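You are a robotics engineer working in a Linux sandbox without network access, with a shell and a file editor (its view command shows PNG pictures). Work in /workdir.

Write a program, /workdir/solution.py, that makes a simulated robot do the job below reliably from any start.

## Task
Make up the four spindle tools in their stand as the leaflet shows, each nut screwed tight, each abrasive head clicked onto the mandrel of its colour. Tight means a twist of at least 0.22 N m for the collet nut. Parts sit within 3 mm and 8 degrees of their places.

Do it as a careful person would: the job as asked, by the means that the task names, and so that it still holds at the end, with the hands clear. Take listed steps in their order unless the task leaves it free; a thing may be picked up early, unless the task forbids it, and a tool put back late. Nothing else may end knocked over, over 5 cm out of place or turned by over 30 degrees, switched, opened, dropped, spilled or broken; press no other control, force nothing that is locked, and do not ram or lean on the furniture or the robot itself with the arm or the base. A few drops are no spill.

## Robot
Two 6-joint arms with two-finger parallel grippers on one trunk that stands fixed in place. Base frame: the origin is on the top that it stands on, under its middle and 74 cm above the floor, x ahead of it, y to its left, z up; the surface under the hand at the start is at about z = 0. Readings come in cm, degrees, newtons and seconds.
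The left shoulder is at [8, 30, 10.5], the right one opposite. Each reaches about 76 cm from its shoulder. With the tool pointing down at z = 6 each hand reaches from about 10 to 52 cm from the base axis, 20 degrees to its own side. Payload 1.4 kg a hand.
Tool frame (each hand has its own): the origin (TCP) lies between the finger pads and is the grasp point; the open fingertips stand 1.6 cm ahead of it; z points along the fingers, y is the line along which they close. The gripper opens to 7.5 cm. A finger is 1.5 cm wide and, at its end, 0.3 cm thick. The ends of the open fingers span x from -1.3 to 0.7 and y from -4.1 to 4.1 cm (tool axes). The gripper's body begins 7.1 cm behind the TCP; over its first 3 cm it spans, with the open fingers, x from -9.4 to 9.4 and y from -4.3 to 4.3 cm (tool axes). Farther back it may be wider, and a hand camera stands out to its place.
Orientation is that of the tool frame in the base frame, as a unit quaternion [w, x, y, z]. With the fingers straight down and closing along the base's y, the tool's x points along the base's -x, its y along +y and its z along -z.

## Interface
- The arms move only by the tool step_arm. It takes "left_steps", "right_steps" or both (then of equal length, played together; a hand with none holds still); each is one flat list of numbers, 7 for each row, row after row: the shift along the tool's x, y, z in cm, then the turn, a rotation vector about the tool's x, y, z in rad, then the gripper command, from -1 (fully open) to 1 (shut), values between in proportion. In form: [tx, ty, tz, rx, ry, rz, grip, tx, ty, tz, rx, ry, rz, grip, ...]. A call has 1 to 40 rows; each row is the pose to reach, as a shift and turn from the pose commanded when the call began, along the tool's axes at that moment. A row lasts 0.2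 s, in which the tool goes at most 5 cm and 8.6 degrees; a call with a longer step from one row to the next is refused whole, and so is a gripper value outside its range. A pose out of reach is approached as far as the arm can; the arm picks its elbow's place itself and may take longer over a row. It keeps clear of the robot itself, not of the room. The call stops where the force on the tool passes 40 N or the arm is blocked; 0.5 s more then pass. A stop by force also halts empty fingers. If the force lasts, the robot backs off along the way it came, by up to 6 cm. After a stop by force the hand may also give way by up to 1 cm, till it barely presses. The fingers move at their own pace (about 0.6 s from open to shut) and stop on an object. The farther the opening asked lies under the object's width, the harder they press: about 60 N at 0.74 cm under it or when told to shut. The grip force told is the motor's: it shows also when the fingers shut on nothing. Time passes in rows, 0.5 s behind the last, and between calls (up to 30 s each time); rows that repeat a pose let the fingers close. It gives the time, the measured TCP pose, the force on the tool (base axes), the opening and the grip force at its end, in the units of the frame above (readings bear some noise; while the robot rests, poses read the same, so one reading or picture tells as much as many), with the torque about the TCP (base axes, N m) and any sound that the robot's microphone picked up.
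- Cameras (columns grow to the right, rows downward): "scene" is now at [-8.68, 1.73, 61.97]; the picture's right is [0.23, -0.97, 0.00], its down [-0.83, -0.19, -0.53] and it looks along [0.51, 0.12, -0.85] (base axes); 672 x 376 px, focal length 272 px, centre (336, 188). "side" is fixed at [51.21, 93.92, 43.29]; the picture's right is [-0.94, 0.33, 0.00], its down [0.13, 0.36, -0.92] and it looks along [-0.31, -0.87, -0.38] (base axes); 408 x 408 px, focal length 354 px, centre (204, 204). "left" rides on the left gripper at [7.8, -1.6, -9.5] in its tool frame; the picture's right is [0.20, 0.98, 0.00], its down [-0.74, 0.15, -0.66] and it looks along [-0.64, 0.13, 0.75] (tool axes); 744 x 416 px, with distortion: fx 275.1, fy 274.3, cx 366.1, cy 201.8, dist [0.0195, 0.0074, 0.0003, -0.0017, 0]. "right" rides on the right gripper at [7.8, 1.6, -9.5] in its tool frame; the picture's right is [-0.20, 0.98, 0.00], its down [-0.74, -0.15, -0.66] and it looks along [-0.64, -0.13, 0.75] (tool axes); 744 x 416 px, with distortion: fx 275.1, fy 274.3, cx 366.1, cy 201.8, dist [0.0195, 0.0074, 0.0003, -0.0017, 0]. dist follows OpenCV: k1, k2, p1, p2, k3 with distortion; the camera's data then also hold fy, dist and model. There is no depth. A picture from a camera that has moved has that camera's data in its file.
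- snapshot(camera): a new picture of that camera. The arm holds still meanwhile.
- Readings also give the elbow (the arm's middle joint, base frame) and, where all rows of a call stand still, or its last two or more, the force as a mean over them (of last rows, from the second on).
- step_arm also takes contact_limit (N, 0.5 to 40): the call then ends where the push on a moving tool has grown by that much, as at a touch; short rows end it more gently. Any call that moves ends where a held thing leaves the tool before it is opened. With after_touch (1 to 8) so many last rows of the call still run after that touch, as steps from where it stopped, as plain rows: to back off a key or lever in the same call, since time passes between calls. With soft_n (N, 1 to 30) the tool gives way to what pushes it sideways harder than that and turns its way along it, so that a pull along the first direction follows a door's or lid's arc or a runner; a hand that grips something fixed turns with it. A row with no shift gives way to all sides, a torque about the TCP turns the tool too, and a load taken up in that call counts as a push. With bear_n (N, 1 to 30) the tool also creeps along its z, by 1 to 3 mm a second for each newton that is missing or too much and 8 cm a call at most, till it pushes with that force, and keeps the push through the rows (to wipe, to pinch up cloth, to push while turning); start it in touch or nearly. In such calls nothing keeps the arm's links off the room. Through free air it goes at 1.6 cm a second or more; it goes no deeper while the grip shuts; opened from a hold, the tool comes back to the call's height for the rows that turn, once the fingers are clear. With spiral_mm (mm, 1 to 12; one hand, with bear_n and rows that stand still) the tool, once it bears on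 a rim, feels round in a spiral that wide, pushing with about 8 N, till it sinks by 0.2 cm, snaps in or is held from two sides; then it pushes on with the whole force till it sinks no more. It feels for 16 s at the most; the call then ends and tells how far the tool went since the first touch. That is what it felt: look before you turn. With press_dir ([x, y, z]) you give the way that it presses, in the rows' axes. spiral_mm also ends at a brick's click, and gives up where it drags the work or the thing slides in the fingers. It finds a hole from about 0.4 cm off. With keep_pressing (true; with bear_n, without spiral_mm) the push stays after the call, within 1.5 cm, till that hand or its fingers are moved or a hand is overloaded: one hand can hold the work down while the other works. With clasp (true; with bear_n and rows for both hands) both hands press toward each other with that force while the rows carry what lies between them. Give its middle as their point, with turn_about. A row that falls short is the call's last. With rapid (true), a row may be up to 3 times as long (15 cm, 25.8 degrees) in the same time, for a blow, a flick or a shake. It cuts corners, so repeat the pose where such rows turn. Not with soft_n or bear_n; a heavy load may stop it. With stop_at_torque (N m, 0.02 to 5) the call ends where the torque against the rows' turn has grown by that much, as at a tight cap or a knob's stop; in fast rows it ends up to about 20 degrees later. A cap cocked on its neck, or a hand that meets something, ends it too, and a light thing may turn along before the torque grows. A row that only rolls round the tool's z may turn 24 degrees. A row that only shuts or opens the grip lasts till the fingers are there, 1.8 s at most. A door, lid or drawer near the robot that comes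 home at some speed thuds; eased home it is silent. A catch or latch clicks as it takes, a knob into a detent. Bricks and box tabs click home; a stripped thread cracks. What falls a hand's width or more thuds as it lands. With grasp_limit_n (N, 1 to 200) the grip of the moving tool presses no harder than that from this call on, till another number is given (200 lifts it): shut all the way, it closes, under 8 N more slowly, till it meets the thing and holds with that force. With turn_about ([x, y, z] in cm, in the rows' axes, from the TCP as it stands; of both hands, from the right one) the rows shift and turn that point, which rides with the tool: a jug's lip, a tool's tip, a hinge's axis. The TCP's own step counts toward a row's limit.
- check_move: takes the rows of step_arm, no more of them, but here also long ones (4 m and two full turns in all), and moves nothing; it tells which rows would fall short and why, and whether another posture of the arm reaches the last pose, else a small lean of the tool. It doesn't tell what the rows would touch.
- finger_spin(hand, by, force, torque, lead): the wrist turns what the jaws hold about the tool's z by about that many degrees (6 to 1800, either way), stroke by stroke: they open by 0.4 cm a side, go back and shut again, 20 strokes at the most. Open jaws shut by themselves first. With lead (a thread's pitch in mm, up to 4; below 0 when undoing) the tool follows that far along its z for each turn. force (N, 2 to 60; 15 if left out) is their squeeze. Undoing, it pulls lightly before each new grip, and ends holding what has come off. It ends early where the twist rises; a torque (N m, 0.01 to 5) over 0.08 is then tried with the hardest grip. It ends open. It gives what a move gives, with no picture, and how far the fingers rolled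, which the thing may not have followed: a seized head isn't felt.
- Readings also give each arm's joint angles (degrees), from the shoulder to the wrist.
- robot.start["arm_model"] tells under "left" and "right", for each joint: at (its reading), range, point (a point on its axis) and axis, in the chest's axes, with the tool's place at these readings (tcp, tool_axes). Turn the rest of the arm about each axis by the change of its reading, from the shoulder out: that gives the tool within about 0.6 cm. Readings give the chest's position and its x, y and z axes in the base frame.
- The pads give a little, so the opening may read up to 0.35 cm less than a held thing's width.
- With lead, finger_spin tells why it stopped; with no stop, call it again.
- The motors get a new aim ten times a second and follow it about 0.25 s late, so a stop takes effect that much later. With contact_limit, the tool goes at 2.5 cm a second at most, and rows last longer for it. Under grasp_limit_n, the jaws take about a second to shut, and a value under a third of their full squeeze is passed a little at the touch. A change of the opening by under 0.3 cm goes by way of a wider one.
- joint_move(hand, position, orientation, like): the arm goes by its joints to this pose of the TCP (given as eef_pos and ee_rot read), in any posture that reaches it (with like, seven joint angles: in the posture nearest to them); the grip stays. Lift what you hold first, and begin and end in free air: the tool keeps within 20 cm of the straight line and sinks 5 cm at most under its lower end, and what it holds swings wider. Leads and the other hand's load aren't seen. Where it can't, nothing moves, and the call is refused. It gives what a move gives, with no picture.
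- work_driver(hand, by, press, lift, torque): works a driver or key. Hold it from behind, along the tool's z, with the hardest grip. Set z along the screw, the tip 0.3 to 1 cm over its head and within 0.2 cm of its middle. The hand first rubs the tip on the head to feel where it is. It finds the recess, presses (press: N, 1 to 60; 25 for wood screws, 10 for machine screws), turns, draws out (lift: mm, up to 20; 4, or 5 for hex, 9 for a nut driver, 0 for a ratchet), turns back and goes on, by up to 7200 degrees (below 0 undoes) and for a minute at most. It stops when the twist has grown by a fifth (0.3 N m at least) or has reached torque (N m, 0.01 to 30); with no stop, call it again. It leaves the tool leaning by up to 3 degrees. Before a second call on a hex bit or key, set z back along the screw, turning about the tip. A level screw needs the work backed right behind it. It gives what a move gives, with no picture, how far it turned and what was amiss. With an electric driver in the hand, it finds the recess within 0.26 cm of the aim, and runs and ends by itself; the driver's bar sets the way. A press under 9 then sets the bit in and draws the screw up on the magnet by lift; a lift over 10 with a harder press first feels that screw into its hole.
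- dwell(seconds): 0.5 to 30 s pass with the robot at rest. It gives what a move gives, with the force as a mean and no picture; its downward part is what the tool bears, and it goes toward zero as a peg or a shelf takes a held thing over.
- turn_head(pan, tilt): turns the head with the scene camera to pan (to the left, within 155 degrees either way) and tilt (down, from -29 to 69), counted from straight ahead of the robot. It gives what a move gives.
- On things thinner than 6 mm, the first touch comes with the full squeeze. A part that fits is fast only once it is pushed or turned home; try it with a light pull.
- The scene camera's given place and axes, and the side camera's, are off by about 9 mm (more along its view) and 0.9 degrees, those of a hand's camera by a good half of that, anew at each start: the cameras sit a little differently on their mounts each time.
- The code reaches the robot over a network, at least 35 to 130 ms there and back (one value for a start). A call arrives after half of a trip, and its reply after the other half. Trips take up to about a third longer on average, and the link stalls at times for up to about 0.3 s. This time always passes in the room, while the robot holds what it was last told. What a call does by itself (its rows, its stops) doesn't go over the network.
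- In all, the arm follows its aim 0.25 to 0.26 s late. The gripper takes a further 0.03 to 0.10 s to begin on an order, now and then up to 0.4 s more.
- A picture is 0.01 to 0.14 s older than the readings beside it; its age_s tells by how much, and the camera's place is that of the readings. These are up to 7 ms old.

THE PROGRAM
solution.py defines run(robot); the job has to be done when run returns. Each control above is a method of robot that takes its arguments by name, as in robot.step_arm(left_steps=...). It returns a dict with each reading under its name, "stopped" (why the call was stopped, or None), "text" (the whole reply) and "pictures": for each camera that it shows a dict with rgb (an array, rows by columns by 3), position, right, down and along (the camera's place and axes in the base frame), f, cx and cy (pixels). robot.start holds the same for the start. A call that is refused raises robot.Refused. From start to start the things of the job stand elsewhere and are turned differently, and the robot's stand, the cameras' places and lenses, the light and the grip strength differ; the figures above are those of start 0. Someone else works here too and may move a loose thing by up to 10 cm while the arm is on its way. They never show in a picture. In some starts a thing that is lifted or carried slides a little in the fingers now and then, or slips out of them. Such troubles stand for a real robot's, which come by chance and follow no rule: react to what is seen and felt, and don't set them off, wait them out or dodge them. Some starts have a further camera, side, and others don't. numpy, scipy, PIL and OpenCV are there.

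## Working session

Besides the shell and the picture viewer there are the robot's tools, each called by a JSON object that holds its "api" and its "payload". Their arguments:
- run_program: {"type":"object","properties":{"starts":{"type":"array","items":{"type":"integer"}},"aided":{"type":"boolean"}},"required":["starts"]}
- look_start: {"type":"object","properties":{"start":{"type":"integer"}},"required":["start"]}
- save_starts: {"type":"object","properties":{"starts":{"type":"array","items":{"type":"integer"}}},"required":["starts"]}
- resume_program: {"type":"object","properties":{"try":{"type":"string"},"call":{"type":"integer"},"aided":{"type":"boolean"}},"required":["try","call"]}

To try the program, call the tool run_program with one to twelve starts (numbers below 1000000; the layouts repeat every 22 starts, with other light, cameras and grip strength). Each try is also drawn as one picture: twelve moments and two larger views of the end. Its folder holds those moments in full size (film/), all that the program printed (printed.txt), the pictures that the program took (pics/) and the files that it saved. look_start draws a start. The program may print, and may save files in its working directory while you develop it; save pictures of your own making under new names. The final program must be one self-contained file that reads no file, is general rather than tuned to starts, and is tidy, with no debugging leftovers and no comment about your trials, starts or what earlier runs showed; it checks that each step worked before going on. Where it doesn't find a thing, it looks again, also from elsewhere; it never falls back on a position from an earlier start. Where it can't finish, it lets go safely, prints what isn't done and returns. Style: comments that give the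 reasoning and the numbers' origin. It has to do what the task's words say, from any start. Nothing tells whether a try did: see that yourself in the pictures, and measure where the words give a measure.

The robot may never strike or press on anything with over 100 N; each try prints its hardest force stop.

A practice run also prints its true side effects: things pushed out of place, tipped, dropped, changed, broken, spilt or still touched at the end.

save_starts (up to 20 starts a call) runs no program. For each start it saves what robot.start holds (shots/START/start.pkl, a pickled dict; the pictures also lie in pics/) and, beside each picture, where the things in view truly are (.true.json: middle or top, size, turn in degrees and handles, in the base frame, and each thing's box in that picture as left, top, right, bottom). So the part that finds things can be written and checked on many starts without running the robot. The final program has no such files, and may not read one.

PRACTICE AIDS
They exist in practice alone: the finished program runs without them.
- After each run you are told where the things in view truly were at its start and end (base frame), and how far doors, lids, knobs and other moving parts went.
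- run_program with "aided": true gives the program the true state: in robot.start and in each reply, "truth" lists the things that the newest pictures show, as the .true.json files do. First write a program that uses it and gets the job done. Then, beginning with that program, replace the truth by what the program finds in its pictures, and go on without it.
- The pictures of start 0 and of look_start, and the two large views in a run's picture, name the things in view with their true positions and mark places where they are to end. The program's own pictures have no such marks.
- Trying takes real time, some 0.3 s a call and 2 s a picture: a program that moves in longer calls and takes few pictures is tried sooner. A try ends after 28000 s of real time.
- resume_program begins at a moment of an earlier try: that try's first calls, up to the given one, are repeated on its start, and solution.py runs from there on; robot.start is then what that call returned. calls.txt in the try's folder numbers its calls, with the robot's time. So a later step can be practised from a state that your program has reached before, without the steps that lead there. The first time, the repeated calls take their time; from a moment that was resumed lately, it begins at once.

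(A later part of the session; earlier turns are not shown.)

```bash
cd /workdir && cat src/h_survey.py
```

```text
# ---------------------------------------------------------------------------------------------
# Getting to know the bench, and keeping track of what lies on it.
# ---------------------------------------------------------------------------------------------

# Large things first: what they explain in the pictures is then not taken for something small.
NEEDED = {'chuck': 4, 'flap wheel': 1, 'disc pad': 1, 'nut': 4, 'collet': 4, 'felt bob': 1,
          **dict.fromkeys(SHANKS.values(), 1)}
SURE = .5           # a part that is there shows over 0.6 of its edges, an empty place under 0.4


def best_pairing(scores):
    """For each row of a square table its own column, so that the scores' sum is highest."""
    rows = range(len(scores))
    return max(itertools.permutations(rows), key=lambda order: np.array(scores)[rows, order].sum())


class Surveyor(Driver):
    def __init__(self, robot):
        super().__init__(robot)
        self.stand, self.labels = None, ()
        self.fast = []                      # the parts that are in their places in the stand
        self.tumbled = set()                # kinds of which a part has fallen, and may be upside down
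        self.lost = []                      # parts that are no longer where they were believed

    def all(self, kind):
        return [body for body in self.world.bodies if body.kind == kind]

    def missing(self):
        lacking = {kind: count - len(self.all(kind)) for kind, count in NEEDED.items()}
        return {kind: count for kind, count in lacking.items() if count > 0}

    def bench(self, spacing, centres=(), radius=np.inf):
        """Points on the table within the arms' reach, or those of them near some centres."""
        x, y = grid(np.arange(TABLE_FRONT + 3, TABLE_BACK, spacing),
                    place(self.stand.pose)[Y] + np.arange(-TABLE_HALF, TABLE_HALF + 1, spacing))
        reach = np.min([np.hypot(x - bx, y - by) for bx, by, _ in BASES.values()], 0)
        near = np.min([np.hypot(x - cx, y - cy) for cx, cy, _ in centres] or [0 * x], 0)
        return np.c_[x, y, 0 * x][(5 < reach) & (reach < 66) & (near < radius)]

    def rise(self):
        """Lifts both hands straight up, before anything is known of what stands round them."""
        for arm in self.arms:
            for joints in above(arm, arm.joints):
                self.slide(arm, arm.tool(joints), 2.5)
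            self.park(arm)

    def find_stand(self):
        for spread_out in (18, 0, 36):
            for y in {-spread_out, spread_out}:
                self.head_picture((30, y))
            search = Search(self.world, self.views)
            for kind in ('stand', 'block'):
                for found in search.fixtures(kind)[:1]:
                    if found.merit > 1.5 and not self.all(kind):
                        search.add(self.world.add(Body(kind, found.pose), spread(2, 0, 0, 3)))
            if self.all('stand'):
                self.stand, = self.all('stand')
                # Until the leaflet is found it may be anywhere from 16 cm behind the stand on.
                self.planner.clutter = [Body('leaflet', self.stand.pose @ shift((16, y, 0)))
                                        for y in (-40, 0, 40)]
                return self.refit()
        raise Trouble('the stand was not found')

    def find_fixtures(self):
        """The blue fixtures look alike, so each place goes to the kind whose edges fit it best."""
        search, sigmas, candidates = self.refit(), spread(.5, 0, 0, 2), []
        for kind in LANDMARKS:
            for found in search.fixtures(kind) if not self.all(kind) else ():
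                found.body, found.share = search.check(kind, found.pose, sigmas)
                candidates.append(found)
        for found in sorted(candidates, key=lambda f: -f.share * f.merit):
            taken = any(b.kind == found.body.kind or overlap(b, found.body) for b in self.world.bodies)
            if found.share > SURE and not taken:
                self.world.add(found.body, sigmas)
        self.find_leaflet(search)

    def find_leaflet(self, search):
        """It stands behind the stand. Paper is much like the wall, so its edges have the last word."""
        x, y, spin = grid(np.arange(14, 36, 1.5), np.arange(-30, 31, 2.), np.arange(-20, 21, 4) * DEG)
        poses, sigmas = self.stand.pose @ shift(np.c_[x, y, 0 * x]) @ turn(Z, spin), spread(1, 0, 0, 3)
        best = poses[np.argsort(-search.gain(SHAPES['leaflet'], poses)[0])[:12]]
        body, share = max((search.check('leaflet', pose, sigmas) for pose in best), key=lambda fit: fit[1])
        if share > SURE - .1:
            self.world.add(body, sigmas / 2)
            self.planner.clutter = []

    def marks(self):
        """The corners of the fixtures."""
        return np.vstack([carry(b.pose, b.shape.solids[0].points)
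                          for b in self.world.bodies if b.kind in LANDMARKS])

    def calibrate(self, arm):
        """A hand's camera learns its arm's errors on the fixtures."""
        marks, learnt = self.marks(), 0
        for _ in range(10):
            weights = self.world.random.uniform(.3, 1, len(marks))
            way, _ = self.planner.viewpoint(arm, marks, weights, 35)
            if way:
                self.follow(arm, way)
                learnt += bool(self.look(arm.name, fingers=True))
            if learnt == 2:
                return
        raise Trouble(f'the {arm.name} camera could not be matched to the stand')

    def scan(self, arm, cells, need, most, screens=()):
        """Takes pictures of cells on the table for as long as a view is worth a good part of what
        they still need, which is counted down. A fixture in view keeps the picture's pose right."""
        marks, mine = self.marks(), cells[:, Y] * BASES[arm.name][Y] > 0
        enough = min(len(cells) * .2, 28)
        for _ in range(most):
            weights = np.r_[need.clip(0) * (.3 + mine), np.full(len(marks), .4 * enough / len(marks))]
            if weights[:len(cells)].sum() < enough:
                break
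            way, worth = self.planner.viewpoint(arm, np.vstack([cells, marks]), weights, 28, screens=screens)
            if worth[:len(cells)] @ weights[:len(cells)] < enough:
                break
            self.follow(arm, way)
            self.look(arm.name)
            need -= worth[:len(cells)]

    def refit(self):
        """Old pictures again, with all that has been learnt since."""
        for view in self.views:
            self.world.fit(view)
        return Search(self.world, [view for view in self.views if view.fitted])

    def survey(self):
        self.rise()
        self.find_stand()
        cells = self.bench(4.)
        need = np.full(len(cells), 2.2)
        for arm in self.arms:
            self.calibrate(arm)
            # The arm is over the middle now, so the head sees where it was parked.
            self.world.fit(self.head_picture((20, 1.5 * BASES[arm.name][Y])))
            self.scan(arm, cells, need, 10)
            self.park(arm)
        if 'side' in self.robot.start['pictures']:
            self.look('side')
        self.find_fixtures()
        search = self.refit()
        self.read_labels(search)
        self.find_parts(search)
        self.restock()

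    def read_labels(self, search):
        """The colours of the labels on the stand, from left to right, tell which tool goes where."""
        along, up = grid(np.linspace(-2.8, 2.8, 12), (3.25, 4.8))      # below and above the lettering
        odds = np.zeros((len(STATIONS), len(LABEL_COLOURS)))
        for (k, y), view in itertools.product(enumerate(STATIONS), search.drawn):
            label = carry(self.stand.pose, np.c_[0 * up - 3.2, y + along, up])
            shown, cells, known = search.sample(view, label)
            cells = cells[shown & (known != MATERIAL.grey)]
            odds[k] += [ODDS[getattr(MATERIAL, colour), cells].sum() for colour in LABEL_COLOURS]
        self.labels = [LABEL_COLOURS[k] for k in best_pairing(odds)]
        self.stand.shape = stand_shape(self.labels)

    def find_parts(self, search):
        """The shanks are too thin for an open search; they are first sought in their rack."""
        slots = self.slots()
        if slots:
            gains = [search.gain(SHAPES[kind], np.array(slots))[0] for kind in SHANKS.values()]
            for kind, k in zip(SHANKS.values(), best_pairing(gains)):
                search.add(self.world.add(Body(kind, slots[k]), spread(.08, .05, 1, 0)))
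        self.take_stock(search, self.bench(.8))

    def slots(self):
        return [rack.pose @ shift((0, y, RACK_FLOOR)) for rack in self.all('rack') for y in RACK_SLOTS]

    def homes(self, kind):
        """Poses off the table in which a kind of part may be found."""
        return self.slots() if kind in SHANKS.values() else []

    def take_stock(self, search, points, last=False):
        """Adds the missing parts to the world, as far as they show over these points. In the last
        resort the right colours make up for poor edges; each part is confirmed before it is taken."""
        for kind, count in self.missing().items():
            likely = [b.pose for b in self.lost if b.kind == kind] + self.homes(kind)
            for found in search.parts(kind, count, points[:, X], points[:, Y], kind in self.tumbled, likely):
                others = [b for b in self.world.bodies if b.kind in NEEDED and not b.holder and
                          (b.kind == kind or b not in self.fast)]
                sure = found.share > SURE or (last and found.share > .35 and found.merit > 2.2)
                if sure and kind in self.missing() and not any(overlap(found.body, b) for b in others):
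                    pose = found.body.pose
                    if kind == 'router bit' and kind in self.tumbled:
                        pose = search.flutes_up(pose)
                    pose, sigmas = at_rest(kind, pose, self.world.bodies)
                    search.add(self.world.add(Body(kind, pose), sigmas))
        self.lost = [body for body in self.lost if body.kind in self.missing()]

    def restock(self):
        """Looks for missing parts with new pictures, in widening circles round their last places."""
        for attempt, radius in enumerate((13, 26, np.inf, np.inf)):
            self.views = self.views[:0] if len(self.views) > 8 or radius < 20 else self.views
            centres = [body.middle() for body in self.lost]
            if not self.missing():
                break
            if not centres and radius < np.inf:
                continue
            cells = self.bench(3. if radius < 20 else 4., centres, radius)
            need = np.full(len(cells), 1.8)
            for arm in sorted(self.arms, key=lambda arm: norm(cells - BASES[arm.name]).mean()):
                if (need > .5).mean() > .1:
                    self.park(self.world.other(arm))
                    # What has fallen often comes to rest against something large, and behind it.
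                    self.scan(arm, cells, need, 8, self.all('stand') + self.all('block'))
            self.take_stock(Search(self.world, [view for view in self.views if view.fitted]),
                            self.bench(.8, centres, radius), attempt == 3)
        self.lost = []

    def lose(self, body):
        if body.holder:
            body.pose, body.holder.load, body.holder = self.world.pose_of(body), None, None
            self.tumbled.add(body.kind)
        self.world.remove(body)
        self.lost.append(body)

    def audit(self, seen):
        """Loose parts whose edges and colours both are gone from the last picture have been
        moved. They are sought in that same picture first."""
        view = self.views[-1]
        for body, (count, share) in seen.items():
            loose = body.kind in NEEDED and body not in self.fast and not body.holder
            if loose and count > 30 and share < .4:
                whole = view.shows(view.project(carry(body.pose, body.shape.points))).all()
                if whole and Search(self.world.frozen(body), [view]).rate(body.shape, body.pose).merit < .8:
                    self.lose(body)
                    self.take_stock(Search(self.world, [view]), self.bench(.8, [body.middle()], 13))
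```

```bash
cd /workdir && cat src/d_world.py
```

```text
# ---------------------------------------------------------------------------------------------
# The world as believed: one Kalman filter over the errors of both arms and all cameras and the
# poses of all bodies. Every picture improves all of them.
# ---------------------------------------------------------------------------------------------

CAMERA_MOUNTS = {                           # the task's figures, as shift and rotation vector
    'left': as_pose([7.77, -1.64, -9.49, -.5992, -.4875, 1.3048]),
    'right': as_pose([7.79, 1.64, -9.48, -.5138, -.6325, 1.6891]),
}


def spread(xy, z, tilt, yaw):
    return np.array([xy, xy, z, tilt * DEG, tilt * DEG, yaw * DEG])


class Arm:
    """An arm's readings, and the errors that lie between them and its true pose."""

    # Joint zeros; sag per kg m; play that changes as the joints move; base; camera mount.
    ZERO, SAG, PLAY, BASE, MOUNT = (slice(k, k + 6) for k in range(0, 30, 6))
    PLAY_SPREAD = np.array([.08, .08, .08, .13, .13, .13]) * DEG
    SPREAD = np.r_[np.array([.8, .5, .4, 3.5, 2.5, 3.5]) * DEG, np.array([0, .15, .25, 1, 1.5, 0]) * DEG,
                   PLAY_SPREAD, spread(.25, .15, .35, .2), spread(.45, .55, .35, .35)]
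    # The zeros turn the hand by degrees, yet the task has the fingertips off by millimetres only:
    # the readings are shifted so that they are right with the hand straight down, 34 cm out.
    ZEROS_SHIFT = -tip_moves(chain(np.array([0, 24.6, -12.3, -12.3, 0, 0]) * DEG))

    def __init__(self, name):
        self.name, self.errors = name, np.zeros(30)
        # The filter starts from the errors that this make of arm has on average, as measured.
        self.errors[self.ZERO] = np.array([0, .25, -.45, 0, 0, 0]) * DEG
        self.errors[self.SAG] = np.array([0, -.43, -.8, -5.5, -9, 0]) * DEG
        self.errors[self.BASE] = .25, 0, 0, 0, -.9 * DEG, 0
        self.joints, self.width, self.load = None, None, None

    def read(self, reply):
        angles, side = reply[self.name + '_joint angles'], 1 if self.name == 'left' else -1
        joints = np.array([-side * angles[0], angles[1], angles[3] - 90, angles[4] - 90,
                           side * (angles[5] - 90), side * angles[6]]) * DEG
        # The angles are rounded to 0.1 degrees, 0.7 mm at the tool; its place is told more finely.
        frames = chain(joints)
        miss = np.array(reply[self.name + '_eef_pos']) - BASES[self.name] - place(frames[6])
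        self.joints = joints + np.linalg.lstsq(tip_moves(frames), miss, rcond=None)[0]
        self.width = reply[self.name + '_gripper_width']

    def nudge(self, step):
        self.errors += step

    def base(self):
        origin = BASES[self.name] + self.ZEROS_SHIFT @ self.errors[self.ZERO]
        return shift(origin) @ as_pose(self.errors[self.BASE])

    def mount(self):
        return nudged(CAMERA_MOUNTS[self.name], self.errors[self.MOUNT])

    def bend(self, joints):
        errors = self.errors
        return errors[self.ZERO] + errors[self.PLAY] + errors[self.SAG] * gravity_torque(chain(joints))

    def frames(self, joints):
        return self.base() @ chain(joints + self.bend(joints))

    def tool(self, joints=None):
        """Where the tool truly is at these readings."""
        return self.frames(self.joints if joints is None else joints)[..., 6, :, :]

    def joints_for(self, tool):
        """The readings at which the tool is truly at this pose."""
        joints = solve_chain(inverse(self.base()) @ tool)
        return joints - self.bend(joints)

    def tool_twists(self, frames):
        """How each error moves the tool: 6 x 30."""
        by_joint = joint_twists(frames).T
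        by_zero = by_joint + np.pad(self.ZEROS_SHIFT, ((0, 3), (0, 0)))
        return np.hstack([by_zero, by_joint * gravity_torque(frames), by_joint,
                          twists(place(self.base())), np.zeros((6, 6))])


class FixedCamera:
    """How the scene or side camera sits off the pose that it is said to have."""

    SPREAD = spread(.7, 1., .8, .8)

    def __init__(self):
        self.offset = np.eye(4)

    def nudge(self, step):
        self.offset = self.offset @ as_pose(step)


class World:
    def __init__(self):
        self.slots, self.cov, self.bodies = {}, np.zeros((0, 0)), []
        self.arms = {name: Arm(name) for name in BASES}
        self.cameras = {**self.arms, 'scene': FixedCamera(), 'side': FixedCamera()}
        for camera in self.cameras.values():
            self.doubt(camera, camera.SPREAD)
        self.settled, self.table_colour = {}, {}
        self.random = np.random.default_rng(0)

    def doubt(self, owner, sigmas):
        """Forgets what is known of the owner's errors; they now have these spreads."""
        if owner not in self.slots:
            self.slots[owner] = len(self.cov) + np.arange(len(sigmas))
            self.cov = np.pad(self.cov, (0, len(sigmas)))
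        slots = self.slots[owner]
        self.cov[slots] = self.cov[:, slots] = 0
        self.cov[slots, slots] = sigmas**2

    def add(self, body, sigmas):
        self.bodies.append(body)
        self.doubt(body, sigmas)
        return body

    def remove(self, body):
        self.bodies.remove(body)
        keep = np.delete(np.arange(len(self.cov)), self.slots.pop(body))
        self.cov = self.cov[np.ix_(keep, keep)]
        self.slots = {owner: np.searchsorted(keep, slots) for owner, slots in self.slots.items()}

    def frozen(self, without=None):
        """A copy to try things out in: its cameras stay where each picture's fit left them."""
        twin = copy.copy(self)
        twin.slots, twin.cov = {}, np.zeros((0, 0))
        twin.bodies = [body for body in self.bodies if body is not without]
        return twin

    def nudge(self, step):
        for owner, slots in self.slots.items():
            owner.nudge(step[slots])

    def loosen(self, arm, joints):
        """The play that a picture has shown holds nearby, and fades over some 15 degrees."""
        moved = norm(joints - self.settled.get(arm, joints))
        kept, slots = np.exp(-(moved + .02) / .25), self.slots[arm][Arm.PLAY]
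        self.settled[arm] = joints
        arm.errors[Arm.PLAY] *= kept
        self.cov[slots] *= kept
        self.cov[:, slots] *= kept
        self.cov[slots, slots] += (1 - kept**2) * Arm.PLAY_SPREAD**2

    def other(self, arm):
        return next(other for other in self.arms.values() if other is not arm)

    def pose_of(self, body):
        return body.holder.tool() @ body.pose if body.holder else body.pose

    def view(self, camera, picture):
        """Wraps a picture, and sorts its pixels by their colour against the table's."""
        view = View(camera, picture, {arm: (arm.joints, arm.width) for arm in self.arms.values()})
        pixels = view.lattice(12)
        rays = view.cast(pixels, self.stage(view))
        x, y, _ = rays.points().T
        smooth = cv2.GaussianBlur(view.rgb.astype(np.float32), (0, 0), .7)
        bare = smooth[pixels[:, 1], pixels[:, 0]][(rays.index < 0) & (0 < x) & (x < 60) & (abs(y) < 75)]
        # The table is the one warm, pale thing here: blue is 0.75 to 0.97 of red on every camera.
        red, green, blue = bare.T + 1
        bare = bare[(.7 * red < blue) & (blue < .97 * red) & (abs(green / red - .95) < .12) & (red > 60)]
        if len(bare) > 40 or camera not in self.table_colour:
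            self.table_colour[camera] = np.median(bare, 0) if len(bare) else np.array([135., 127, 110])
        view.cells = colour_cells(smooth / self.table_colour[camera].astype(np.float32))
        return view

    def stage(self, view):
        """Sets the view's pose as now believed, and lists (body, pose) for all that it may show."""
        frames, camera = view.frames, self.cameras[view.camera]
        if camera in self.slots:
            frames = view.frames = {arm: arm.frames(joints) for arm, (joints, _) in view.postures.items()}
            view.pose = frames[camera][6] @ camera.mount() if camera in frames else view.told @ camera.offset
        scene = [(b, frames[b.holder][6] @ b.pose if b.holder else b.pose) for b in self.bodies]
        scene.append((Body('robot', None, FOOTINGS), np.eye(4)))
        for arm, (_, width) in view.postures.items():
            tool = frames[arm][6]
            scene += [(Body('robot', None, shape), frames[arm][k]) for k, shape in LIMBS.items()]
            scene += [(Body('finger', None, shape, arm), tool @ shift((0, side * width / 2, 0)))
                      for side, shape in FINGERS.items()]
            if arm is not camera:
                scene.append((Body('robot', None, STALK), tool))
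        return scene

    def sway(self, view, body, pose):
        """How each error in the filter moves a body against the view's camera: 6 x n."""
        moves, camera = np.zeros((6, len(self.cov))), self.cameras[view.camera]
        axes = view.frames[body.holder][6, :3, :3] if body.holder else np.eye(3)
        if body in self.slots:
            moves[:, self.slots[body]] = twists(place(pose), axes)
        if camera not in self.slots:
            return moves
        if body.holder:
            moves[:, self.slots[body.holder]] += body.holder.tool_twists(view.frames[body.holder])
        if camera in view.frames:
            own = camera.tool_twists(view.frames[camera])
            own[:, Arm.MOUNT] = twists(place(view.pose), view.frames[camera][6, :3, :3])
        else:
            own = twists(place(view.pose), view.pose[:3, :3])
        moves[:, self.slots[camera]] -= own
        return moves

    def align(self, view, prior, scene, wanted):
        """A rough step that lays the bodies on their colours, by the cross-entropy method."""
        corners = np.vstack([view.project(carry(scene[k][1], scene[k][0].shape.points)) for k in wanted])
        pixels = view.lattice(1)
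        pixels = pixels[((pixels >= corners.min(0)) & (pixels <= corners.max(0))).all(1)]
        pixels = pixels[self.random.permutation(len(pixels))[:12000]]
        if not len(pixels):
            return np.zeros(len(self.cov))
        rays = view.cast(pixels, scene)
        chosen = np.flatnonzero(np.isin(rays.index, wanted))[:500]
        if len(chosen) < 10:
            return np.zeros(len(self.cov))
        pixels, material = pixels[chosen], rays.material[chosen]
        sways = {k: self.sway(view, *scene[k]) for k in wanted}
        values, vectors = np.linalg.eigh(prior)
        root = vectors * np.sqrt(np.maximum(values, 0))
        flows = view.flow(rays.points()[chosen])
        moves = np.vstack([flow @ sways[k] for flow, k in zip(flows, rays.index[chosen])])
        # Only the few mixes of errors that move pixels much are worth a search.
        modes = np.linalg.svd(moves @ root, full_matrices=False)[2][:8]
        root, best = root @ modes.T, np.zeros(len(modes))
        moves, scatter = (moves @ root).T, 1.3 * np.eye(len(modes))
        for count in (2000, 700, 500, 400, 300, 300, 300):
            tries = best + self.random.normal(size=(count, len(best))) @ scatter.T
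            cells = view.cells_at(pixels + (tries @ moves).reshape(count, -1, 2))
            score = np.clip(ODDS[material, cells] - ODDS[MATERIAL.table, cells], -4, 4).mean(1)
            elite = tries[np.argsort(.01 * (tries**2).sum(1) - score)[:30]]
            best = elite.mean(0)
            scatter = np.linalg.cholesky(1.5 * np.cov(elite.T) + 1e-5 * np.eye(len(best)))
        return root @ best

    def fit(self, view, bodies=None, fingers=False, rough=True):
        """Learns from a picture. Returns, for each body in it, how many outline points show and
        the share of them that found their edge; nothing if the fixtures cannot be made to fit.
        Unless the poses are rough, the edges are only sought close by."""
        camera, bodies = self.cameras[view.camera], self.bodies if bodies is None else bodies
        if camera in view.postures and camera in self.slots:
            self.loosen(camera, view.postures[camera][0])
        for widening in (0, 0, .3, 1):
            prior = self.cov.copy()
            if camera in self.slots:
                prior[self.slots[camera], self.slots[camera]] += (widening * camera.SPREAD)**2
            seen, step, cov = self.match(view, prior, bodies, fingers, rough)
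            counts, shares = np.transpose([seen[b] for b in seen if b.kind in LANDMARKS] + [(0, 0)])
            unsure = camera in self.slots and prior[self.slots[camera], self.slots[camera]].max() > .15
            if counts @ shares >= (.7 if widening or unsure else .55) * counts.sum() - 30 * (not unsure):
                self.cov, view.fitted = cov, True
                return seen
            self.nudge(-step)
        self.stage(view)
        view.fitted = False
        return {}

    def match(self, view, prior, bodies, fingers, rough):
        """One iterated Kalman update on edges, sought in a narrowing band round the outlines."""
        scene, total, cov, seen = self.stage(view), np.zeros(len(prior)), prior, {}
        wanted = [k for k, (body, _) in enumerate(scene) if body in bodies or
                  (fingers and body.kind == 'finger' and body.holder.name == view.camera)]
        for stage in range(8):
            if stage in (0, 1, 3, 5):
                outline = view.outline(scene, wanted, 3.)
            if outline is None:
                self.nudge(-total)
                return {}, 0 * total, prior
            groups = {k: outline.index == k for k in np.unique(outline.index)}
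            sways = {k: self.sway(view, *scene[k]) for k in groups}
            points, doubt = np.zeros_like(outline.local), np.zeros(len(outline.local))
            for k, own in groups.items():
                points[own] = carry(scene[k][1], outline.local[own])
            slopes = np.einsum('ni,nij->nj', outline.normals, view.flow(points))
            for k, own in groups.items():
                doubt[own] = abs((slopes[own] @ (sways[k] @ cov @ sways[k].T) * slopes[own]).sum(1))**.5
            if stage == 0:
                # Edges can be told apart only within a few pixels; colours reach farther.
                lost = [k for k, own in groups.items() if rough and np.percentile(doubt[own], 80) > 3]
                step = self.align(view, prior, scene, lost) if lost else total
                band = min(doubt.max(), 3)
            else:
                # In pixels: the grain, and a quarter of a millimetre for the models' errors.
                noise = np.hypot(.45, .025 * view.focal[0] / norm(points - place(view.pose)))
                doubt = np.hypot(band if stage < 4 else np.minimum(doubt, band), 1.6 * noise)
                offset, quality = view.edges_near(view.project(points), outline, doubt)
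                # Neighbours on an edge share their error: about six count as one.
                weight = quality / (1 + (offset / doubt)**2)**2 / noise**2 / 6
                firm, pull, seen, band = np.zeros_like(cov), np.zeros_like(total), {}, .7 * band
                for k, own in groups.items():
                    share = np.mean((quality[own] > .25) & (abs(offset[own]) < 1.5 * doubt[own]))
                    seen[scene[k][0]] = own.sum(), share
                    weighted = slopes[own].T * weight[own] * min(1, (share / .4)**4)
                    firm += sways[k].T @ (weighted @ slopes[own]) @ sways[k]
                    pull += sways[k].T @ (weighted @ offset[own])
                cov = np.linalg.solve(np.eye(len(cov)) + prior @ firm, prior)
                step = cov @ (pull + firm @ total) - total
            self.nudge(step)
            total, scene = total + step, self.stage(view)
        return seen, total, (cov + cov.T) / 2
```

```bash
cd /workdir && cat src/a_geometry.py src/g_motion.py
```

```text
"""Makes up the four spindle tools in their stand, in the order that the leaflet shows.

The arms' readings are off by degrees, and the fits of the parts leave about a millimetre. So the
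program keeps a model of the bench and of both arms, and fits it to every picture it takes:

  1. Both hand cameras survey the bench, learning their arms' errors from the fixtures.
  2. Each part is looked at again, taken with a grasp that also suits its seat (or put down and
     taken anew), looked at in the fingers, lowered by feel, and looked at in its place.
  3. Each nut is turned down until the wrist's torque says that it is tight; each head is pushed
     until it is heard to snap.

A step that fails raises Trouble. The hands are then emptied, whatever is missing is searched for,
and the step is planned again. What cannot be done is printed at the end.
"""

import copy
import itertools
from types import SimpleNamespace

import cv2
import numpy as np
from scipy.spatial import ConvexHull
from scipy.spatial.transform import Rotation

# ---------------------------------------------------------------------------------------------
# Geometry. Lengths are in cm, angles in rad, poses are 4 x 4 matrices (or stacks of them).
# ---------------------------------------------------------------------------------------------

DEG = np.pi / 180
X, Y, Z = 0, 1, 2
UP = np.array([0., 0., 1.])


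def norm(v):
    return np.linalg.norm(v, axis=-1)


def unit(v):
    return v / (norm(v)[..., None] + 1e-12)


def shift(v):
    v = np.asarray(v, float)
    pose = np.tile(np.eye(4), v.shape[:-1] + (1, 1))
    pose[..., :3, 3] = v
    return pose


def turn(axis, angle):
    angle = np.asarray(angle, float)
    pose = np.tile(np.eye(4), angle.shape + (1, 1))
    i, j = (axis + 1) % 3, (axis + 2) % 3
    pose[..., i, i] = pose[..., j, j] = np.cos(angle)
    pose[..., j, i] = np.sin(angle)
    pose[..., i, j] = -np.sin(angle)
    return pose


def as_pose(step):
    """The pose for a shift and a rotation vector, six numbers."""
    step = np.asarray(step, float)
    pose = shift(step[..., :3])
    pose[..., :3, :3] = Rotation.from_rotvec(step[..., 3:]).as_matrix()
    return pose


def as_step(pose):
    return np.concatenate([place(pose), Rotation.from_matrix(pose[..., :3, :3]).as_rotvec()], -1)


def place(pose):
    return pose[..., :3, 3]


def axis_of(pose, axis=Z):
    return pose[..., :3, axis]


def inverse(pose):
    return np.linalg.inv(pose)


def carry(pose, points):
    return points @ np.swapaxes(pose[..., :3, :3], -1, -2) + place(pose)[..., None, :]


def nudged(pose, step):
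    """The pose shifted, and turned about its own origin, along the axes that it is given in."""
    out = as_pose(step) @ shift(-place(pose)) @ pose
    out[..., :3, 3] += place(pose)
    return out


def laid_on(pose, other):
    """The pose brought to the other's origin and z axis by the least turn."""
    across = np.cross(axis_of(pose), axis_of(other))
    angle = np.arctan2(norm(across), axis_of(pose) @ axis_of(other))
    return nudged(pose, np.r_[place(other) - place(pose), unit(across) * angle])


def tilt_of(pose):
    return np.arccos(np.clip(pose[..., Z, Z], -1, 1))


def heading_of(pose):
    return np.arctan2(pose[..., Y, X], pose[..., X, X])


def twists(origin, axes=np.eye(3)):
    """How unit shifts along, and turns about, three axes at an origin move space (6 x 6)."""
    return np.block([[axes, np.cross(origin, axes.T).T], [np.zeros((3, 3)), axes]])


def grid(*ranges):
    return [a.ravel() for a in np.meshgrid(*ranges, indexing='ij')]


# ---------------------------------------------------------------------------------------------
# The arm. Link lengths and joint ranges are those of robot.start["arm_model"], with the zeros
# and signs of the joints chosen so that one chain serves both arms.
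# ---------------------------------------------------------------------------------------------

BASES = {'left': (6., 30., 0.), 'right': (6., -30., 0.)}
UPPER_ARM, FOREARM, FOREARM_RISE, WRIST = 26.4, 24.5, 6., 7.4
LINKS = shift([(0, 0, 0), (2, 0, 10.5), (0, 0, UPPER_ARM), (FOREARM, 0, FOREARM_RISE),
               (0, 0, -WRIST), (0, 0, 0)])
JOINT_AXES = (Z, Y, Y, Y, X, Z)
JOINT_LOW = np.array([-148, -88, -88, -178, -88, -118]) * DEG
JOINT_HIGH = np.array([148, 118, 85, -2, 88, 118]) * DEG
DOWN = turn(Y, np.pi)                       # a tool that points straight down
WRIST_TO_TOOL = DOWN @ shift((4.4, 0, 16.63))


def chain(joints):
    """The frames of the six joints and of the tool, from the arm's own base."""
    frames, frame = [], np.eye(4)
    for k, axis in enumerate(JOINT_AXES):
        frame = frame @ LINKS[k] @ turn(axis, joints[..., k])
        frames.append(frame)
    return np.stack(frames + [frame @ WRIST_TO_TOOL], -3)


def solve_chain(tool):
    """The joints for a tool pose, elbow up; NaN where the wrist is out of reach."""
    wrist = tool @ inverse(WRIST_TO_TOOL)
    x, y, z = np.moveaxis(place(wrist), -1, 0)
    swing = np.arctan2(y, x)
    m = turn(Z, -swing) @ wrist
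    pitch = np.arctan2(m[..., X, Z], m[..., Z, Z])
    out = np.hypot(x, y) - LINKS[1, X, 3] + WRIST * np.sin(pitch)
    up = z - LINKS[1, Z, 3] + WRIST * np.cos(pitch)
    span = np.hypot(out, up)
    cosine = (span**2 + UPPER_ARM**2 - FOREARM**2 - FOREARM_RISE**2) / (2 * span * UPPER_ARM)
    shoulder = np.arctan2(out, up) - np.arccos(np.where(abs(cosine) < 1, cosine, np.nan))
    fore = np.arctan2(out - UPPER_ARM * np.sin(shoulder), up - UPPER_ARM * np.cos(shoulder))
    fore = (fore - np.arctan2(FOREARM, FOREARM_RISE) + np.pi) % (2 * np.pi) - np.pi
    return np.stack([swing, shoulder, fore - shoulder, pitch - fore,
                     -np.arcsin(np.clip(m[..., Y, Z], -1, 1)),
                     np.arctan2(m[..., Y, X], m[..., Y, Y])], -1)


def joint_room(joints):
    """How far the tightest joint is from its stop; negative out of reach."""
    return np.nan_to_num(np.minimum(joints - JOINT_LOW, JOINT_HIGH - joints).min(-1), nan=-1)


def joint_twists(frames):
    """How a unit turn of each joint moves space, one joint a row."""
    axes = np.stack([axis_of(frames[..., k, :, :], a) for k, a in enumerate(JOINT_AXES)], -2)
    return np.concatenate([np.cross(place(frames)[..., :6, :], axes), axes], -1)


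def tip_moves(frames):
    """How a unit turn of each joint shifts the TCP: 3 x 6."""
    moves = joint_twists(frames)
    return (moves[:, :3] + np.cross(moves[:, 3:], place(frames[6]))).T


def gravity_torque(frames):
    """The torque on each joint in kg m, from rough masses at the elbow, wrist and hand."""
    moves, torque = joint_twists(frames), 0
    for k, mass, centre in ((2, 1., (0, 0, 0)), (3, 1.2, (0, 0, 0)), (6, 1., (-3.5, 0, -11))):
        point = carry(frames[..., k, :, :], np.array([centre], float))
        rise = (moves[..., :3] + np.cross(moves[..., 3:], point))[..., Z]
        torque = torque + mass * rise * (np.arange(6) < k) / 100
    return torque


# ---------------------------------------------------------------------------------------------
# Driving the robot. Every move is given from the measured pose, so that whatever the soft
# joints left over from the move before is made up for.
# ---------------------------------------------------------------------------------------------

class Trouble(Exception):
    """A step did not work as it should."""


def row_share(joints):
    """The steps between rows of joints, as shares of the 5 cm and 8.6 degrees that a row may go."""
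    tools = chain(joints)[:, 6]
    steps = as_step(inverse(tools[:-1]) @ tools[1:])
    return np.maximum(norm(steps[:, :3]) / 4.5, norm(steps[:, 3:]) / (8.3 * DEG))


class Driver:
    def __init__(self, robot):
        self.robot, self.world = robot, World()
        self.planner, self.arms = Planner(self.world), list(self.world.arms.values())
        self.opening = {arm: FULL_OPENING for arm in self.arms}
        self.views, self.heard = [], ''
        self.read(robot.start)

    def read(self, reply):
        self.reply = reply
        self.heard += ' '.join(line for line in reply['text'].split('\n') if line.startswith('heard'))
        for arm in self.arms:
            arm.read(reply)
        return reply

    def rows(self, arm, joints, **options):
        """Plays rows of joint readings, 0.2 s each, and returns why they stopped, if they did."""
        joints = np.vstack([arm.joints, joints])
        parts = row_share(joints).astype(int) + 1
        joints = np.vstack([np.linspace(a, b, n + 1)[1:] for a, b, n in zip(joints, joints[1:], parts)])
        origin, tools = chain(arm.joints)[6], chain(joints)[:, 6]
        grip = 1 - 2 * self.opening[arm] / FULL_OPENING
        for first in range(0, len(tools), 40):
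            steps = as_step(inverse(origin) @ tools[first:first + 40])
            options[arm.name + '_steps'] = np.c_[steps, np.full(len(steps), grip)].ravel().tolist()
            if self.read(self.robot.step_arm(**options))['stopped']:
                break
            origin = tools[first:first + 40][-1]
        if arm.load and arm.width < .3:
            raise Trouble(f'the {arm.load.kind} slipped out of the fingers')
        if 'would meet' in self.reply['text']:
            raise Trouble(f'the {arm.name} arm would have met the robot')
        return self.reply['stopped']

    def follow(self, arm, corners):
        """Runs along a planned path, easing into each corner, since the arm lags by 0.25 s."""
        rows, start = [], arm.joints
        for end in corners:
            for count in itertools.count(2):
                t = np.linspace(0, 1, count + 1)[:, None]
                joints = start + (end - start) * (t - .13 * np.sin(2 * np.pi * t))
                if row_share(joints).max() < 1:
                    break
            rows, start = rows + list(joints[1:]), end
        if self.rows(arm, rows):
            raise Trouble(f'the {arm.name} arm was stopped on its way: {self.reply["stopped"]}')

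    def travel(self, arm, joints):
        way = self.planner.path(arm, joints, max(arm.width, self.opening[arm]))
        if not way:
            raise Trouble(f'no free path for the {arm.name} arm')
        self.follow(arm, way)

    def slide(self, arm, tool, step=1.2, rest=0, **options):
        """Moves the tool straight to a true pose, by so many cm a row."""
        start = arm.tool()
        change = np.r_[place(tool) - place(start), as_step(tool @ inverse(start))[3:]]
        count = int(max(norm(change[:3]) / step, norm(change[3:]) / (6 * DEG))) + 1
        joints = arm.joints_for(np.array([nudged(start, change * min(k / count, 1))
                                          for k in range(1, count + rest + 1)]))
        if joint_room(joints).min() < 0:
            raise Trouble(f'the {arm.name} arm cannot reach')
        return self.rows(arm, joints, **options)

    def grip(self, arm, opening, **options):
        self.opening[arm] = min(opening, FULL_OPENING)
        self.rows(arm, [arm.joints] * 2, **options)
        return arm.width

    def park(self, arm):
        """Draws the arm in and swings it outward, where it is out of the way and out of view."""
        if abs(arm.joints - PARKED[arm.name]).max() > 3 * DEG:
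            self.travel(arm, PARKED[arm.name])

    def picture(self, camera):
        view = self.world.view(camera, self.robot.snapshot(camera=camera)['pictures'][camera])
        self.views.append(view)
        return view

    def look(self, camera, **options):
        return self.world.fit(self.picture(camera), **options)

    def head_picture(self, point):
        pan = np.arctan2(point[Y], point[X] + 16) / DEG         # the head turns 16 cm behind the origin
        self.read(self.robot.turn_head(pan=float(pan), tilt=56.))
        return self.picture('scene')
```

```bash
cd /workdir && cat src/b_models.py
```

```text
# ---------------------------------------------------------------------------------------------
# Colours. A pixel is divided by the table's colour in the same picture, which takes out the
# light and the camera's cast. Its three features are log brightness, red - green and
# blue - green, the last two compressed so that near-greys stay apart.
# ---------------------------------------------------------------------------------------------

# Mean and spread of the three features, measured on pictures of each material.
COLOURS = {
    'table':  ((0.00, 0.00, 0.00), (0.22, 0.25, 0.30)),
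    'blue':   ((-0.70, -2.10, 2.70), (0.30, 0.30, 0.25)),
    'hole':   ((-2.00, -2.00, 2.50), (0.60, 0.80, 0.70)),
    'grey':   ((-0.15, -0.90, 1.90), (0.25, 0.35, 0.25)),
    'rail':   ((-0.95, -0.50, 1.80), (0.25, 0.45, 0.35)),
    'white':  ((0.15, -0.50, 1.30), (0.30, 0.40, 0.45)),
    'paper':  ((0.15, -0.25, 1.15), (0.28, 0.30, 0.35)),
    'wall':   ((0.00, -0.80, 1.65), (0.28, 0.35, 0.35)),
    'red':    ((-0.55, 3.70, 0.00), (0.40, 0.35, 1.00)),
    'azure':  ((-0.45, -2.20, 3.10), (0.45, 0.50, 0.35)),
    'yellow': ((-0.45, 2.30, -3.50), (0.35, 0.40, 0.30)),
    'shade':  ((-0.50, 0.00, 0.00), (0.40, 0.45, 0.60)),
    'steel':  ((-0.40, -0.40, 1.30), (0.40, 0.55, 0.70)),
    'black':  ((-1.20, -0.20, 1.40), (0.40, 0.60, 0.75)),
    'brass':  ((-0.60, 2.30, -3.00), (0.35, 0.35, 0.35)),
    'brown':  ((-0.95, 2.90, -1.10), (0.45, 0.30, 0.60)),
    'felt':   ((0.00, 0.00, 0.00), (0.22, 0.25, 0.30)),     # just the table's colour
    'maroon': ((-0.50, 2.70, 1.80), (0.25, 0.25, 0.35)),
    'bore':   ((-1.00, -0.70, 1.80), (0.70, 0.55, 0.50)),
    'finger': ((-1.00, -0.20, 1.30), (0.45, 0.55, 0.70)),
    'robot':  ((0.00, 0.00, 0.00), (9.00, 9.00, 9.00)),     # anything; never used as evidence
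    'room':   ((0.00, 0.00, 0.00), (9.00, 9.00, 9.00)),     # anything beyond the table's edges
}
MATERIAL = SimpleNamespace(**{name: k for k, name in enumerate(COLOURS)})
BINS = 36                                                   # 36 ** 3 cells fit in 16 bits
FEATURE_LOW, FEATURE_HIGH = np.array([-3., -4.3, -4.3]), np.array([1., 4.3, 4.3])


def colour_features(relative):
    light = relative.mean(-1, keepdims=True) + .05
    tint = (relative[..., [0, 2]] - relative[..., [1]]) / light
    return np.concatenate([np.log(light / 1.05), np.arcsinh(tint / .05)], -1)


def colour_cells(relative):
    scaled = (colour_features(relative) - FEATURE_LOW) / (FEATURE_HIGH - FEATURE_LOW)
    cell = np.clip(scaled * BINS, 0, BINS - 1).astype(np.uint16)
    return (cell[..., 0] * BINS + cell[..., 1]) * BINS + cell[..., 2]


def colour_odds():
    """For each material and colour cell, the log odds against a colour drawn at random."""
    cells = np.stack(grid(*[(np.arange(BINS) + .5) / BINS] * 3), -1)
    features = FEATURE_LOW + cells * (FEATURE_HIGH - FEATURE_LOW)
    odds = np.array([(1 + (((features - mean) / spread) ** 2).sum(1) / 8) ** -5.5
                     for mean, spread in COLOURS.values()])     # Student's t: glints and blur
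    return np.log(1 + odds / odds.mean(1, keepdims=True)).astype(np.float32)


ODDS = colour_odds()
ODDS[MATERIAL.room] = 2.5                   # half a good match: the room may look like a part


# ---------------------------------------------------------------------------------------------
# Shapes, each a union of convex solids. The sizes are measured on close pictures of the parts,
# and are good to about half a millimetre.
# ---------------------------------------------------------------------------------------------

class Solid:
    def __init__(self, points, material):
        self.points, self.material = np.array(points, float), getattr(MATERIAL, material)
        hull = ConvexHull(self.points)
        _, first, face = np.unique(hull.equations.round(4) + 0., axis=0,
                                   return_index=True, return_inverse=True)
        face = face.ravel()
        self.planes = hull.equations[first]
        self.ball = ball_round(self.points)
        mine, corner = np.nonzero(face[:, None] < face[hull.neighbors])
        ends = hull.simplices[mine[:, None], (corner[:, None] + [1, 2]) % 3]
        self.edges = self.points[ends]
        self.flanks = self.planes[np.c_[face[mine], face[hull.neighbors[mine, corner]]], :3]


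class Shape:
    def __init__(self, *solids):
        self.solids = solids
        self.points = np.vstack([s.points for s in solids])
        self.edges = np.vstack([s.edges for s in solids])
        self.flanks = np.vstack([s.flanks for s in solids])
        self.sharp = (self.flanks[:, 0] * self.flanks[:, 1]).sum(1) < np.cos(28 * DEG)
        self.ball = ball_round(self.points)
        self.height, self.radius = self.points[:, Z].max(), norm(self.points[:, :2]).max()
        self.probes = None


def ball_round(points):
    centre = (points.min(0) + points.max(0)) / 2
    return centre, norm(points - centre).max()


def box(xs, ys, zs, material):
    return Solid(list(itertools.product(xs, ys, zs)), material)


def lathe(profile, material, x=0., y=0., sides=24):
    """A turned solid from (radius, height) pairs; the polygon has the circle's mean radius."""
    angles = np.arange(sides) * 2 * np.pi / sides
    ring = (1 + (np.pi / sides) ** 2 / 3) * np.c_[np.cos(angles), np.sin(angles)]
    return Solid([(x + r * c, y + r * s, z) for r, z in profile for c, s in ring], material)


def spot(radius, z, material, x=0., y=0.):
    """The mouth of a hole, drawn as a thin disc."""
    return lathe([(radius, z - .01), (radius, z + .005)], material, x, y)


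STAND_TOP = 6.
STATIONS = (10.8, 3.6, -3.6, -10.8)         # the holes along the stand, from left to right
LABEL_COLOURS = ('white', 'red', 'azure', 'yellow')
RACK_SLOTS, RACK_FLOOR = (6.75, 2.25, -2.25, -6.75), .4
FLANGE_LOW, FLANGE_HIGH, CHUCK_TOP = 4.65, 6.17, 9.6


def stand_shape(labels):
    depth = (-3.18, 3.18)
    solids = [box(depth, (-15, 15), (5.5, STAND_TOP), 'grey'),
              box((-3.18, -2.9), (-15, 15), (2.15, STAND_TOP), 'grey')]
    for side in (-1, 1):
        rail = ((1.98, STAND_TOP), (1.98, 6.4), (2.2, 6.7), (3., 6.7), (3., STAND_TOP))
        solids += [Solid([(side * x, y, z) for x, z in rail for y in (-14.5, 14.5)], 'rail'),
                   box(depth, (side * 14.23, side * 15), (0, STAND_TOP), 'grey'),
                   box(depth, (side * 14.23, side * 17.2), (0, .4), 'grey')]
        solids += [lathe([(.52, .4), (.52, .75)], 'rail', x, side * 16.2, 8) for x in (-2, 2)]
    for y, colour in zip(STATIONS, labels):
        solids += [spot(1.6, STAND_TOP, 'shade', 0, y),
                   box((-3.19, -3.17), (y - 3.25, y + 3.25), (2.94, 5.1), colour)]
    return Shape(*solids)


def strip_shape(half_width, half_length, pegs):
    return Shape(box((-half_width, half_width), (-half_length, half_length), (0, .78), 'blue'),
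                 *[lathe([(.27, .78), (.27, 1.47)], 'steel', 0, y, 8) for y in pegs])


def chuck_shape():
    """The flange is a disc of radius 2.3 with flats 1.9 from the axis, facing along x."""
    arc = np.linspace(-1, 1, 9) * np.arcsin(1.9 / 2.3)
    flange = [(2.3 * np.sin(a), side * 2.3 * np.cos(a), z)
              for side in (-1, 1) for a in arc for z in (FLANGE_LOW, FLANGE_HIGH)]
    return Shape(lathe([(.84, 0), (1.55, FLANGE_LOW)], 'steel'), Solid(flange, 'black'),
                 lathe([(1.6, FLANGE_HIGH), (1.6, CHUCK_TOP)], 'steel'),
                 spot(1.3, CHUCK_TOP, 'bore'))


def mandrel_shape(colour):
    return Shape(lathe([(.49, 0), (.49, 7.2)], colour),
                 lathe([(.36, 7.2), (.36, 8), (.25, 8.22), (.1, 8.3)], 'steel', sides=12))


def finger_shape(side):
    """A finger in the tool's axes, its pad in the plane y = 0."""
    def section(z, front, back, inner, outer, back_outer):
        return [(front, side * inner, z), (front, side * outer, z),
                (back, side * inner, z), (back, side * back_outer, z)]
    knuckle = section(-.64, .55, -2.51, .02, .65, .33)
    tip = section(1.66, .56, -.44, 0, .31, .31) + section(1.39, .5, -.82, 0, .31, .31)
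    root = section(-5.26, .56, -7.02, .43, 2.53, 2.53) + section(-6, .56, -7.5, .43, 2.5, 2.5)
    heel = section(-3.2, -4.8, -5.2, .4, 1.6, 1.6) + section(-5, -5, -9.7, .3, 2.5, 2.6)
    return Shape(Solid(tip + knuckle, 'finger'), Solid(knuckle + root, 'finger'),
                 Solid(heel + section(-6, -5, -9.7, .3, 2.5, 2.6), 'robot'))


SHAPES = {
    'stand': stand_shape(LABEL_COLOURS),
    'leaflet': Shape(Solid([(x + thick, y, z) for x, z in ((-.3, 0), (14.85, 26.3))     # A3, leaning back
                            for y in (-21, 21) for thick in (0, .15)], 'paper')),
    'block': Shape(box((-6.5, 6.5), (-6.5, 6.5), (0, 5.17), 'blue'),
                   *[spot(1.65, 5.17, 'hole', x, y) for x in (-3.6, 3.6) for y in (-3.6, 3.6)]),
    'rack': Shape(box((-1.8, 1.8), (-9, 9), (0, 2.96), 'blue')),
    'long strip': strip_shape(2, 10.5, (-7.8, 0, 7.8)),
    'short strip': strip_shape(1.8, 9, RACK_SLOTS),
    'chuck': chuck_shape(),
    'collet': Shape(lathe([(.91, 0), (1.19, 1.2), (1.19, 3.1), (1.05, 3.3)], 'brass'),
                    spot(.6, 3.3, 'bore')),
    'nut': Shape(lathe([(2.11, 0), (2.11, 1.81), (1.8, 2.3)], 'black'), spot(.58, 2.3, 'bore')),
    'router bit': Shape(lathe([(.49, 0), (.49, 8.9), (.4, 9)], 'steel')),
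    'red mandrel': mandrel_shape('red'),
    'blue mandrel': mandrel_shape('azure'),
    'yellow mandrel': mandrel_shape('yellow'),
    'flap wheel': Shape(lathe([(1, 0), (1, 1.48)], 'red'),
                        lathe([(2.18, 1.48), (2.18, 3.75)], 'brown'), spot(.88, 3.8, 'red')),
    'felt bob': Shape(lathe([(1.05, 0), (1.05, 1.38)], 'azure'),
                      lathe([(1.6, 1.38), (1.6, 3.5), (1.15, 4.4), (.5, 5)], 'felt')),
    'disc pad': Shape(lathe([(1, 0), (1, 1.7)], 'yellow'),
                      lathe([(1, 1.7), (2.5, 2.34), (2.5, 2.5)], 'yellow'),
                      lathe([(2.5, 2.5), (2.5, 3)], 'maroon')),
}
LANDMARKS = ('stand', 'block', 'rack', 'long strip', 'short strip')
SHANKS = {'white': 'router bit', 'red': 'red mandrel', 'azure': 'blue mandrel', 'yellow': 'yellow mandrel'}
HEADS = {'red': 'flap wheel', 'azure': 'felt bob', 'yellow': 'disc pad'}
ROUND = ('collet', 'nut', *SHANKS.values(), *HEADS.values())
FINGERS = {side: finger_shape(side) for side in (-1, 1)}

# The rest of the robot, roughly and a little large: it only hides things. One shape a frame.
LIMBS = {
    0: Shape(lathe([(5, 0), (5, 14)], 'robot', 1, 0, 8)),
    1: Shape(box((-3.6, 3.6), (-4.2, 4.2), (-4, 30), 'robot')),
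    2: Shape(box((-3.5, 28), (-4.2, 4.2), (-3, 9.5), 'robot')),
    3: Shape(box((-4, 4), (-4.5, 4.5), (-11, 4), 'robot'), box((3, 9.8), (-4, 4), (-10.6, -2.8), 'robot')),
    6: Shape(box((-9.8, 1.1), (-6.5, 6.5), (-9, -5.4), 'robot'),
             box((-9.6, -.8), (-3.6, 3.6), (-18, -9), 'robot')),
}
STALK = Shape(box((-2, 10), (-3.2, 3.2), (-13, -9), 'robot'))
FOOTINGS = Shape(Solid([(x + dx, dy, z) for x, z in ((0, 0), (-12, 50))       # the head's mast
                        for dx in (-2.5, 2.5) for dy in (-2.3, 2.3)], 'robot'),
                 lathe([(5.8, 0), (5.8, 4), (3.5, 10)], 'robot', sides=12),
                 *[box((x - 4.2, x + 4.2), (y - 10.2, y + 10.2), (0, .6), 'robot')
                   for x, y, _ in BASES.values()])

# The robot will not move a hand into these parts of itself. The sizes include its margins, as
# check_move gives them: mast and base plates in the base frame, the rest in an arm's frames.
KEEP_OUT = Shape(Solid([(x + dx, dy, z) for x, z in ((0, 0), (-12, 50))
                        for dx in (-3.7, 3.7) for dy in (-1.7, 1.7)], 'robot'),
                 lathe([(5.8, 0), (5.8, 5.2)], 'robot', sides=12),
                 lathe([(3.6, 0), (3.6, 10)], 'robot', sides=12),
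                 *[box((x - 4.3, x + 4.3), (y - 11.2, y + 11.2), (0, 6.1), 'robot')
                   for x, y, _ in BASES.values()])
OWN_LIMBS = {0: Shape(box((-5, 5.7), (-3.6, 3.6), (6, 13.8), 'robot')),
             1: Shape(box((-4, 4.5), (-2.1, 2.1), (-3.7, 28), 'robot'))}


class Body:
    """A shape at a pose: in the base frame, or in the tool frame of the arm that holds it."""

    def __init__(self, kind, pose, shape=None, holder=None):
        self.kind, self.pose, self.holder = kind, pose, holder
        self.shape = shape or SHAPES[kind]

    def nudge(self, step):
        moved = nudged(self.pose, step)
        # Pictures say nothing of how a round part is turned about its axis.
        self.pose = laid_on(self.pose, moved) if self.kind in ROUND else moved

    def middle(self, pose=None):
        return carry(self.pose if pose is None else pose, self.shape.ball[0][None])[0]
```

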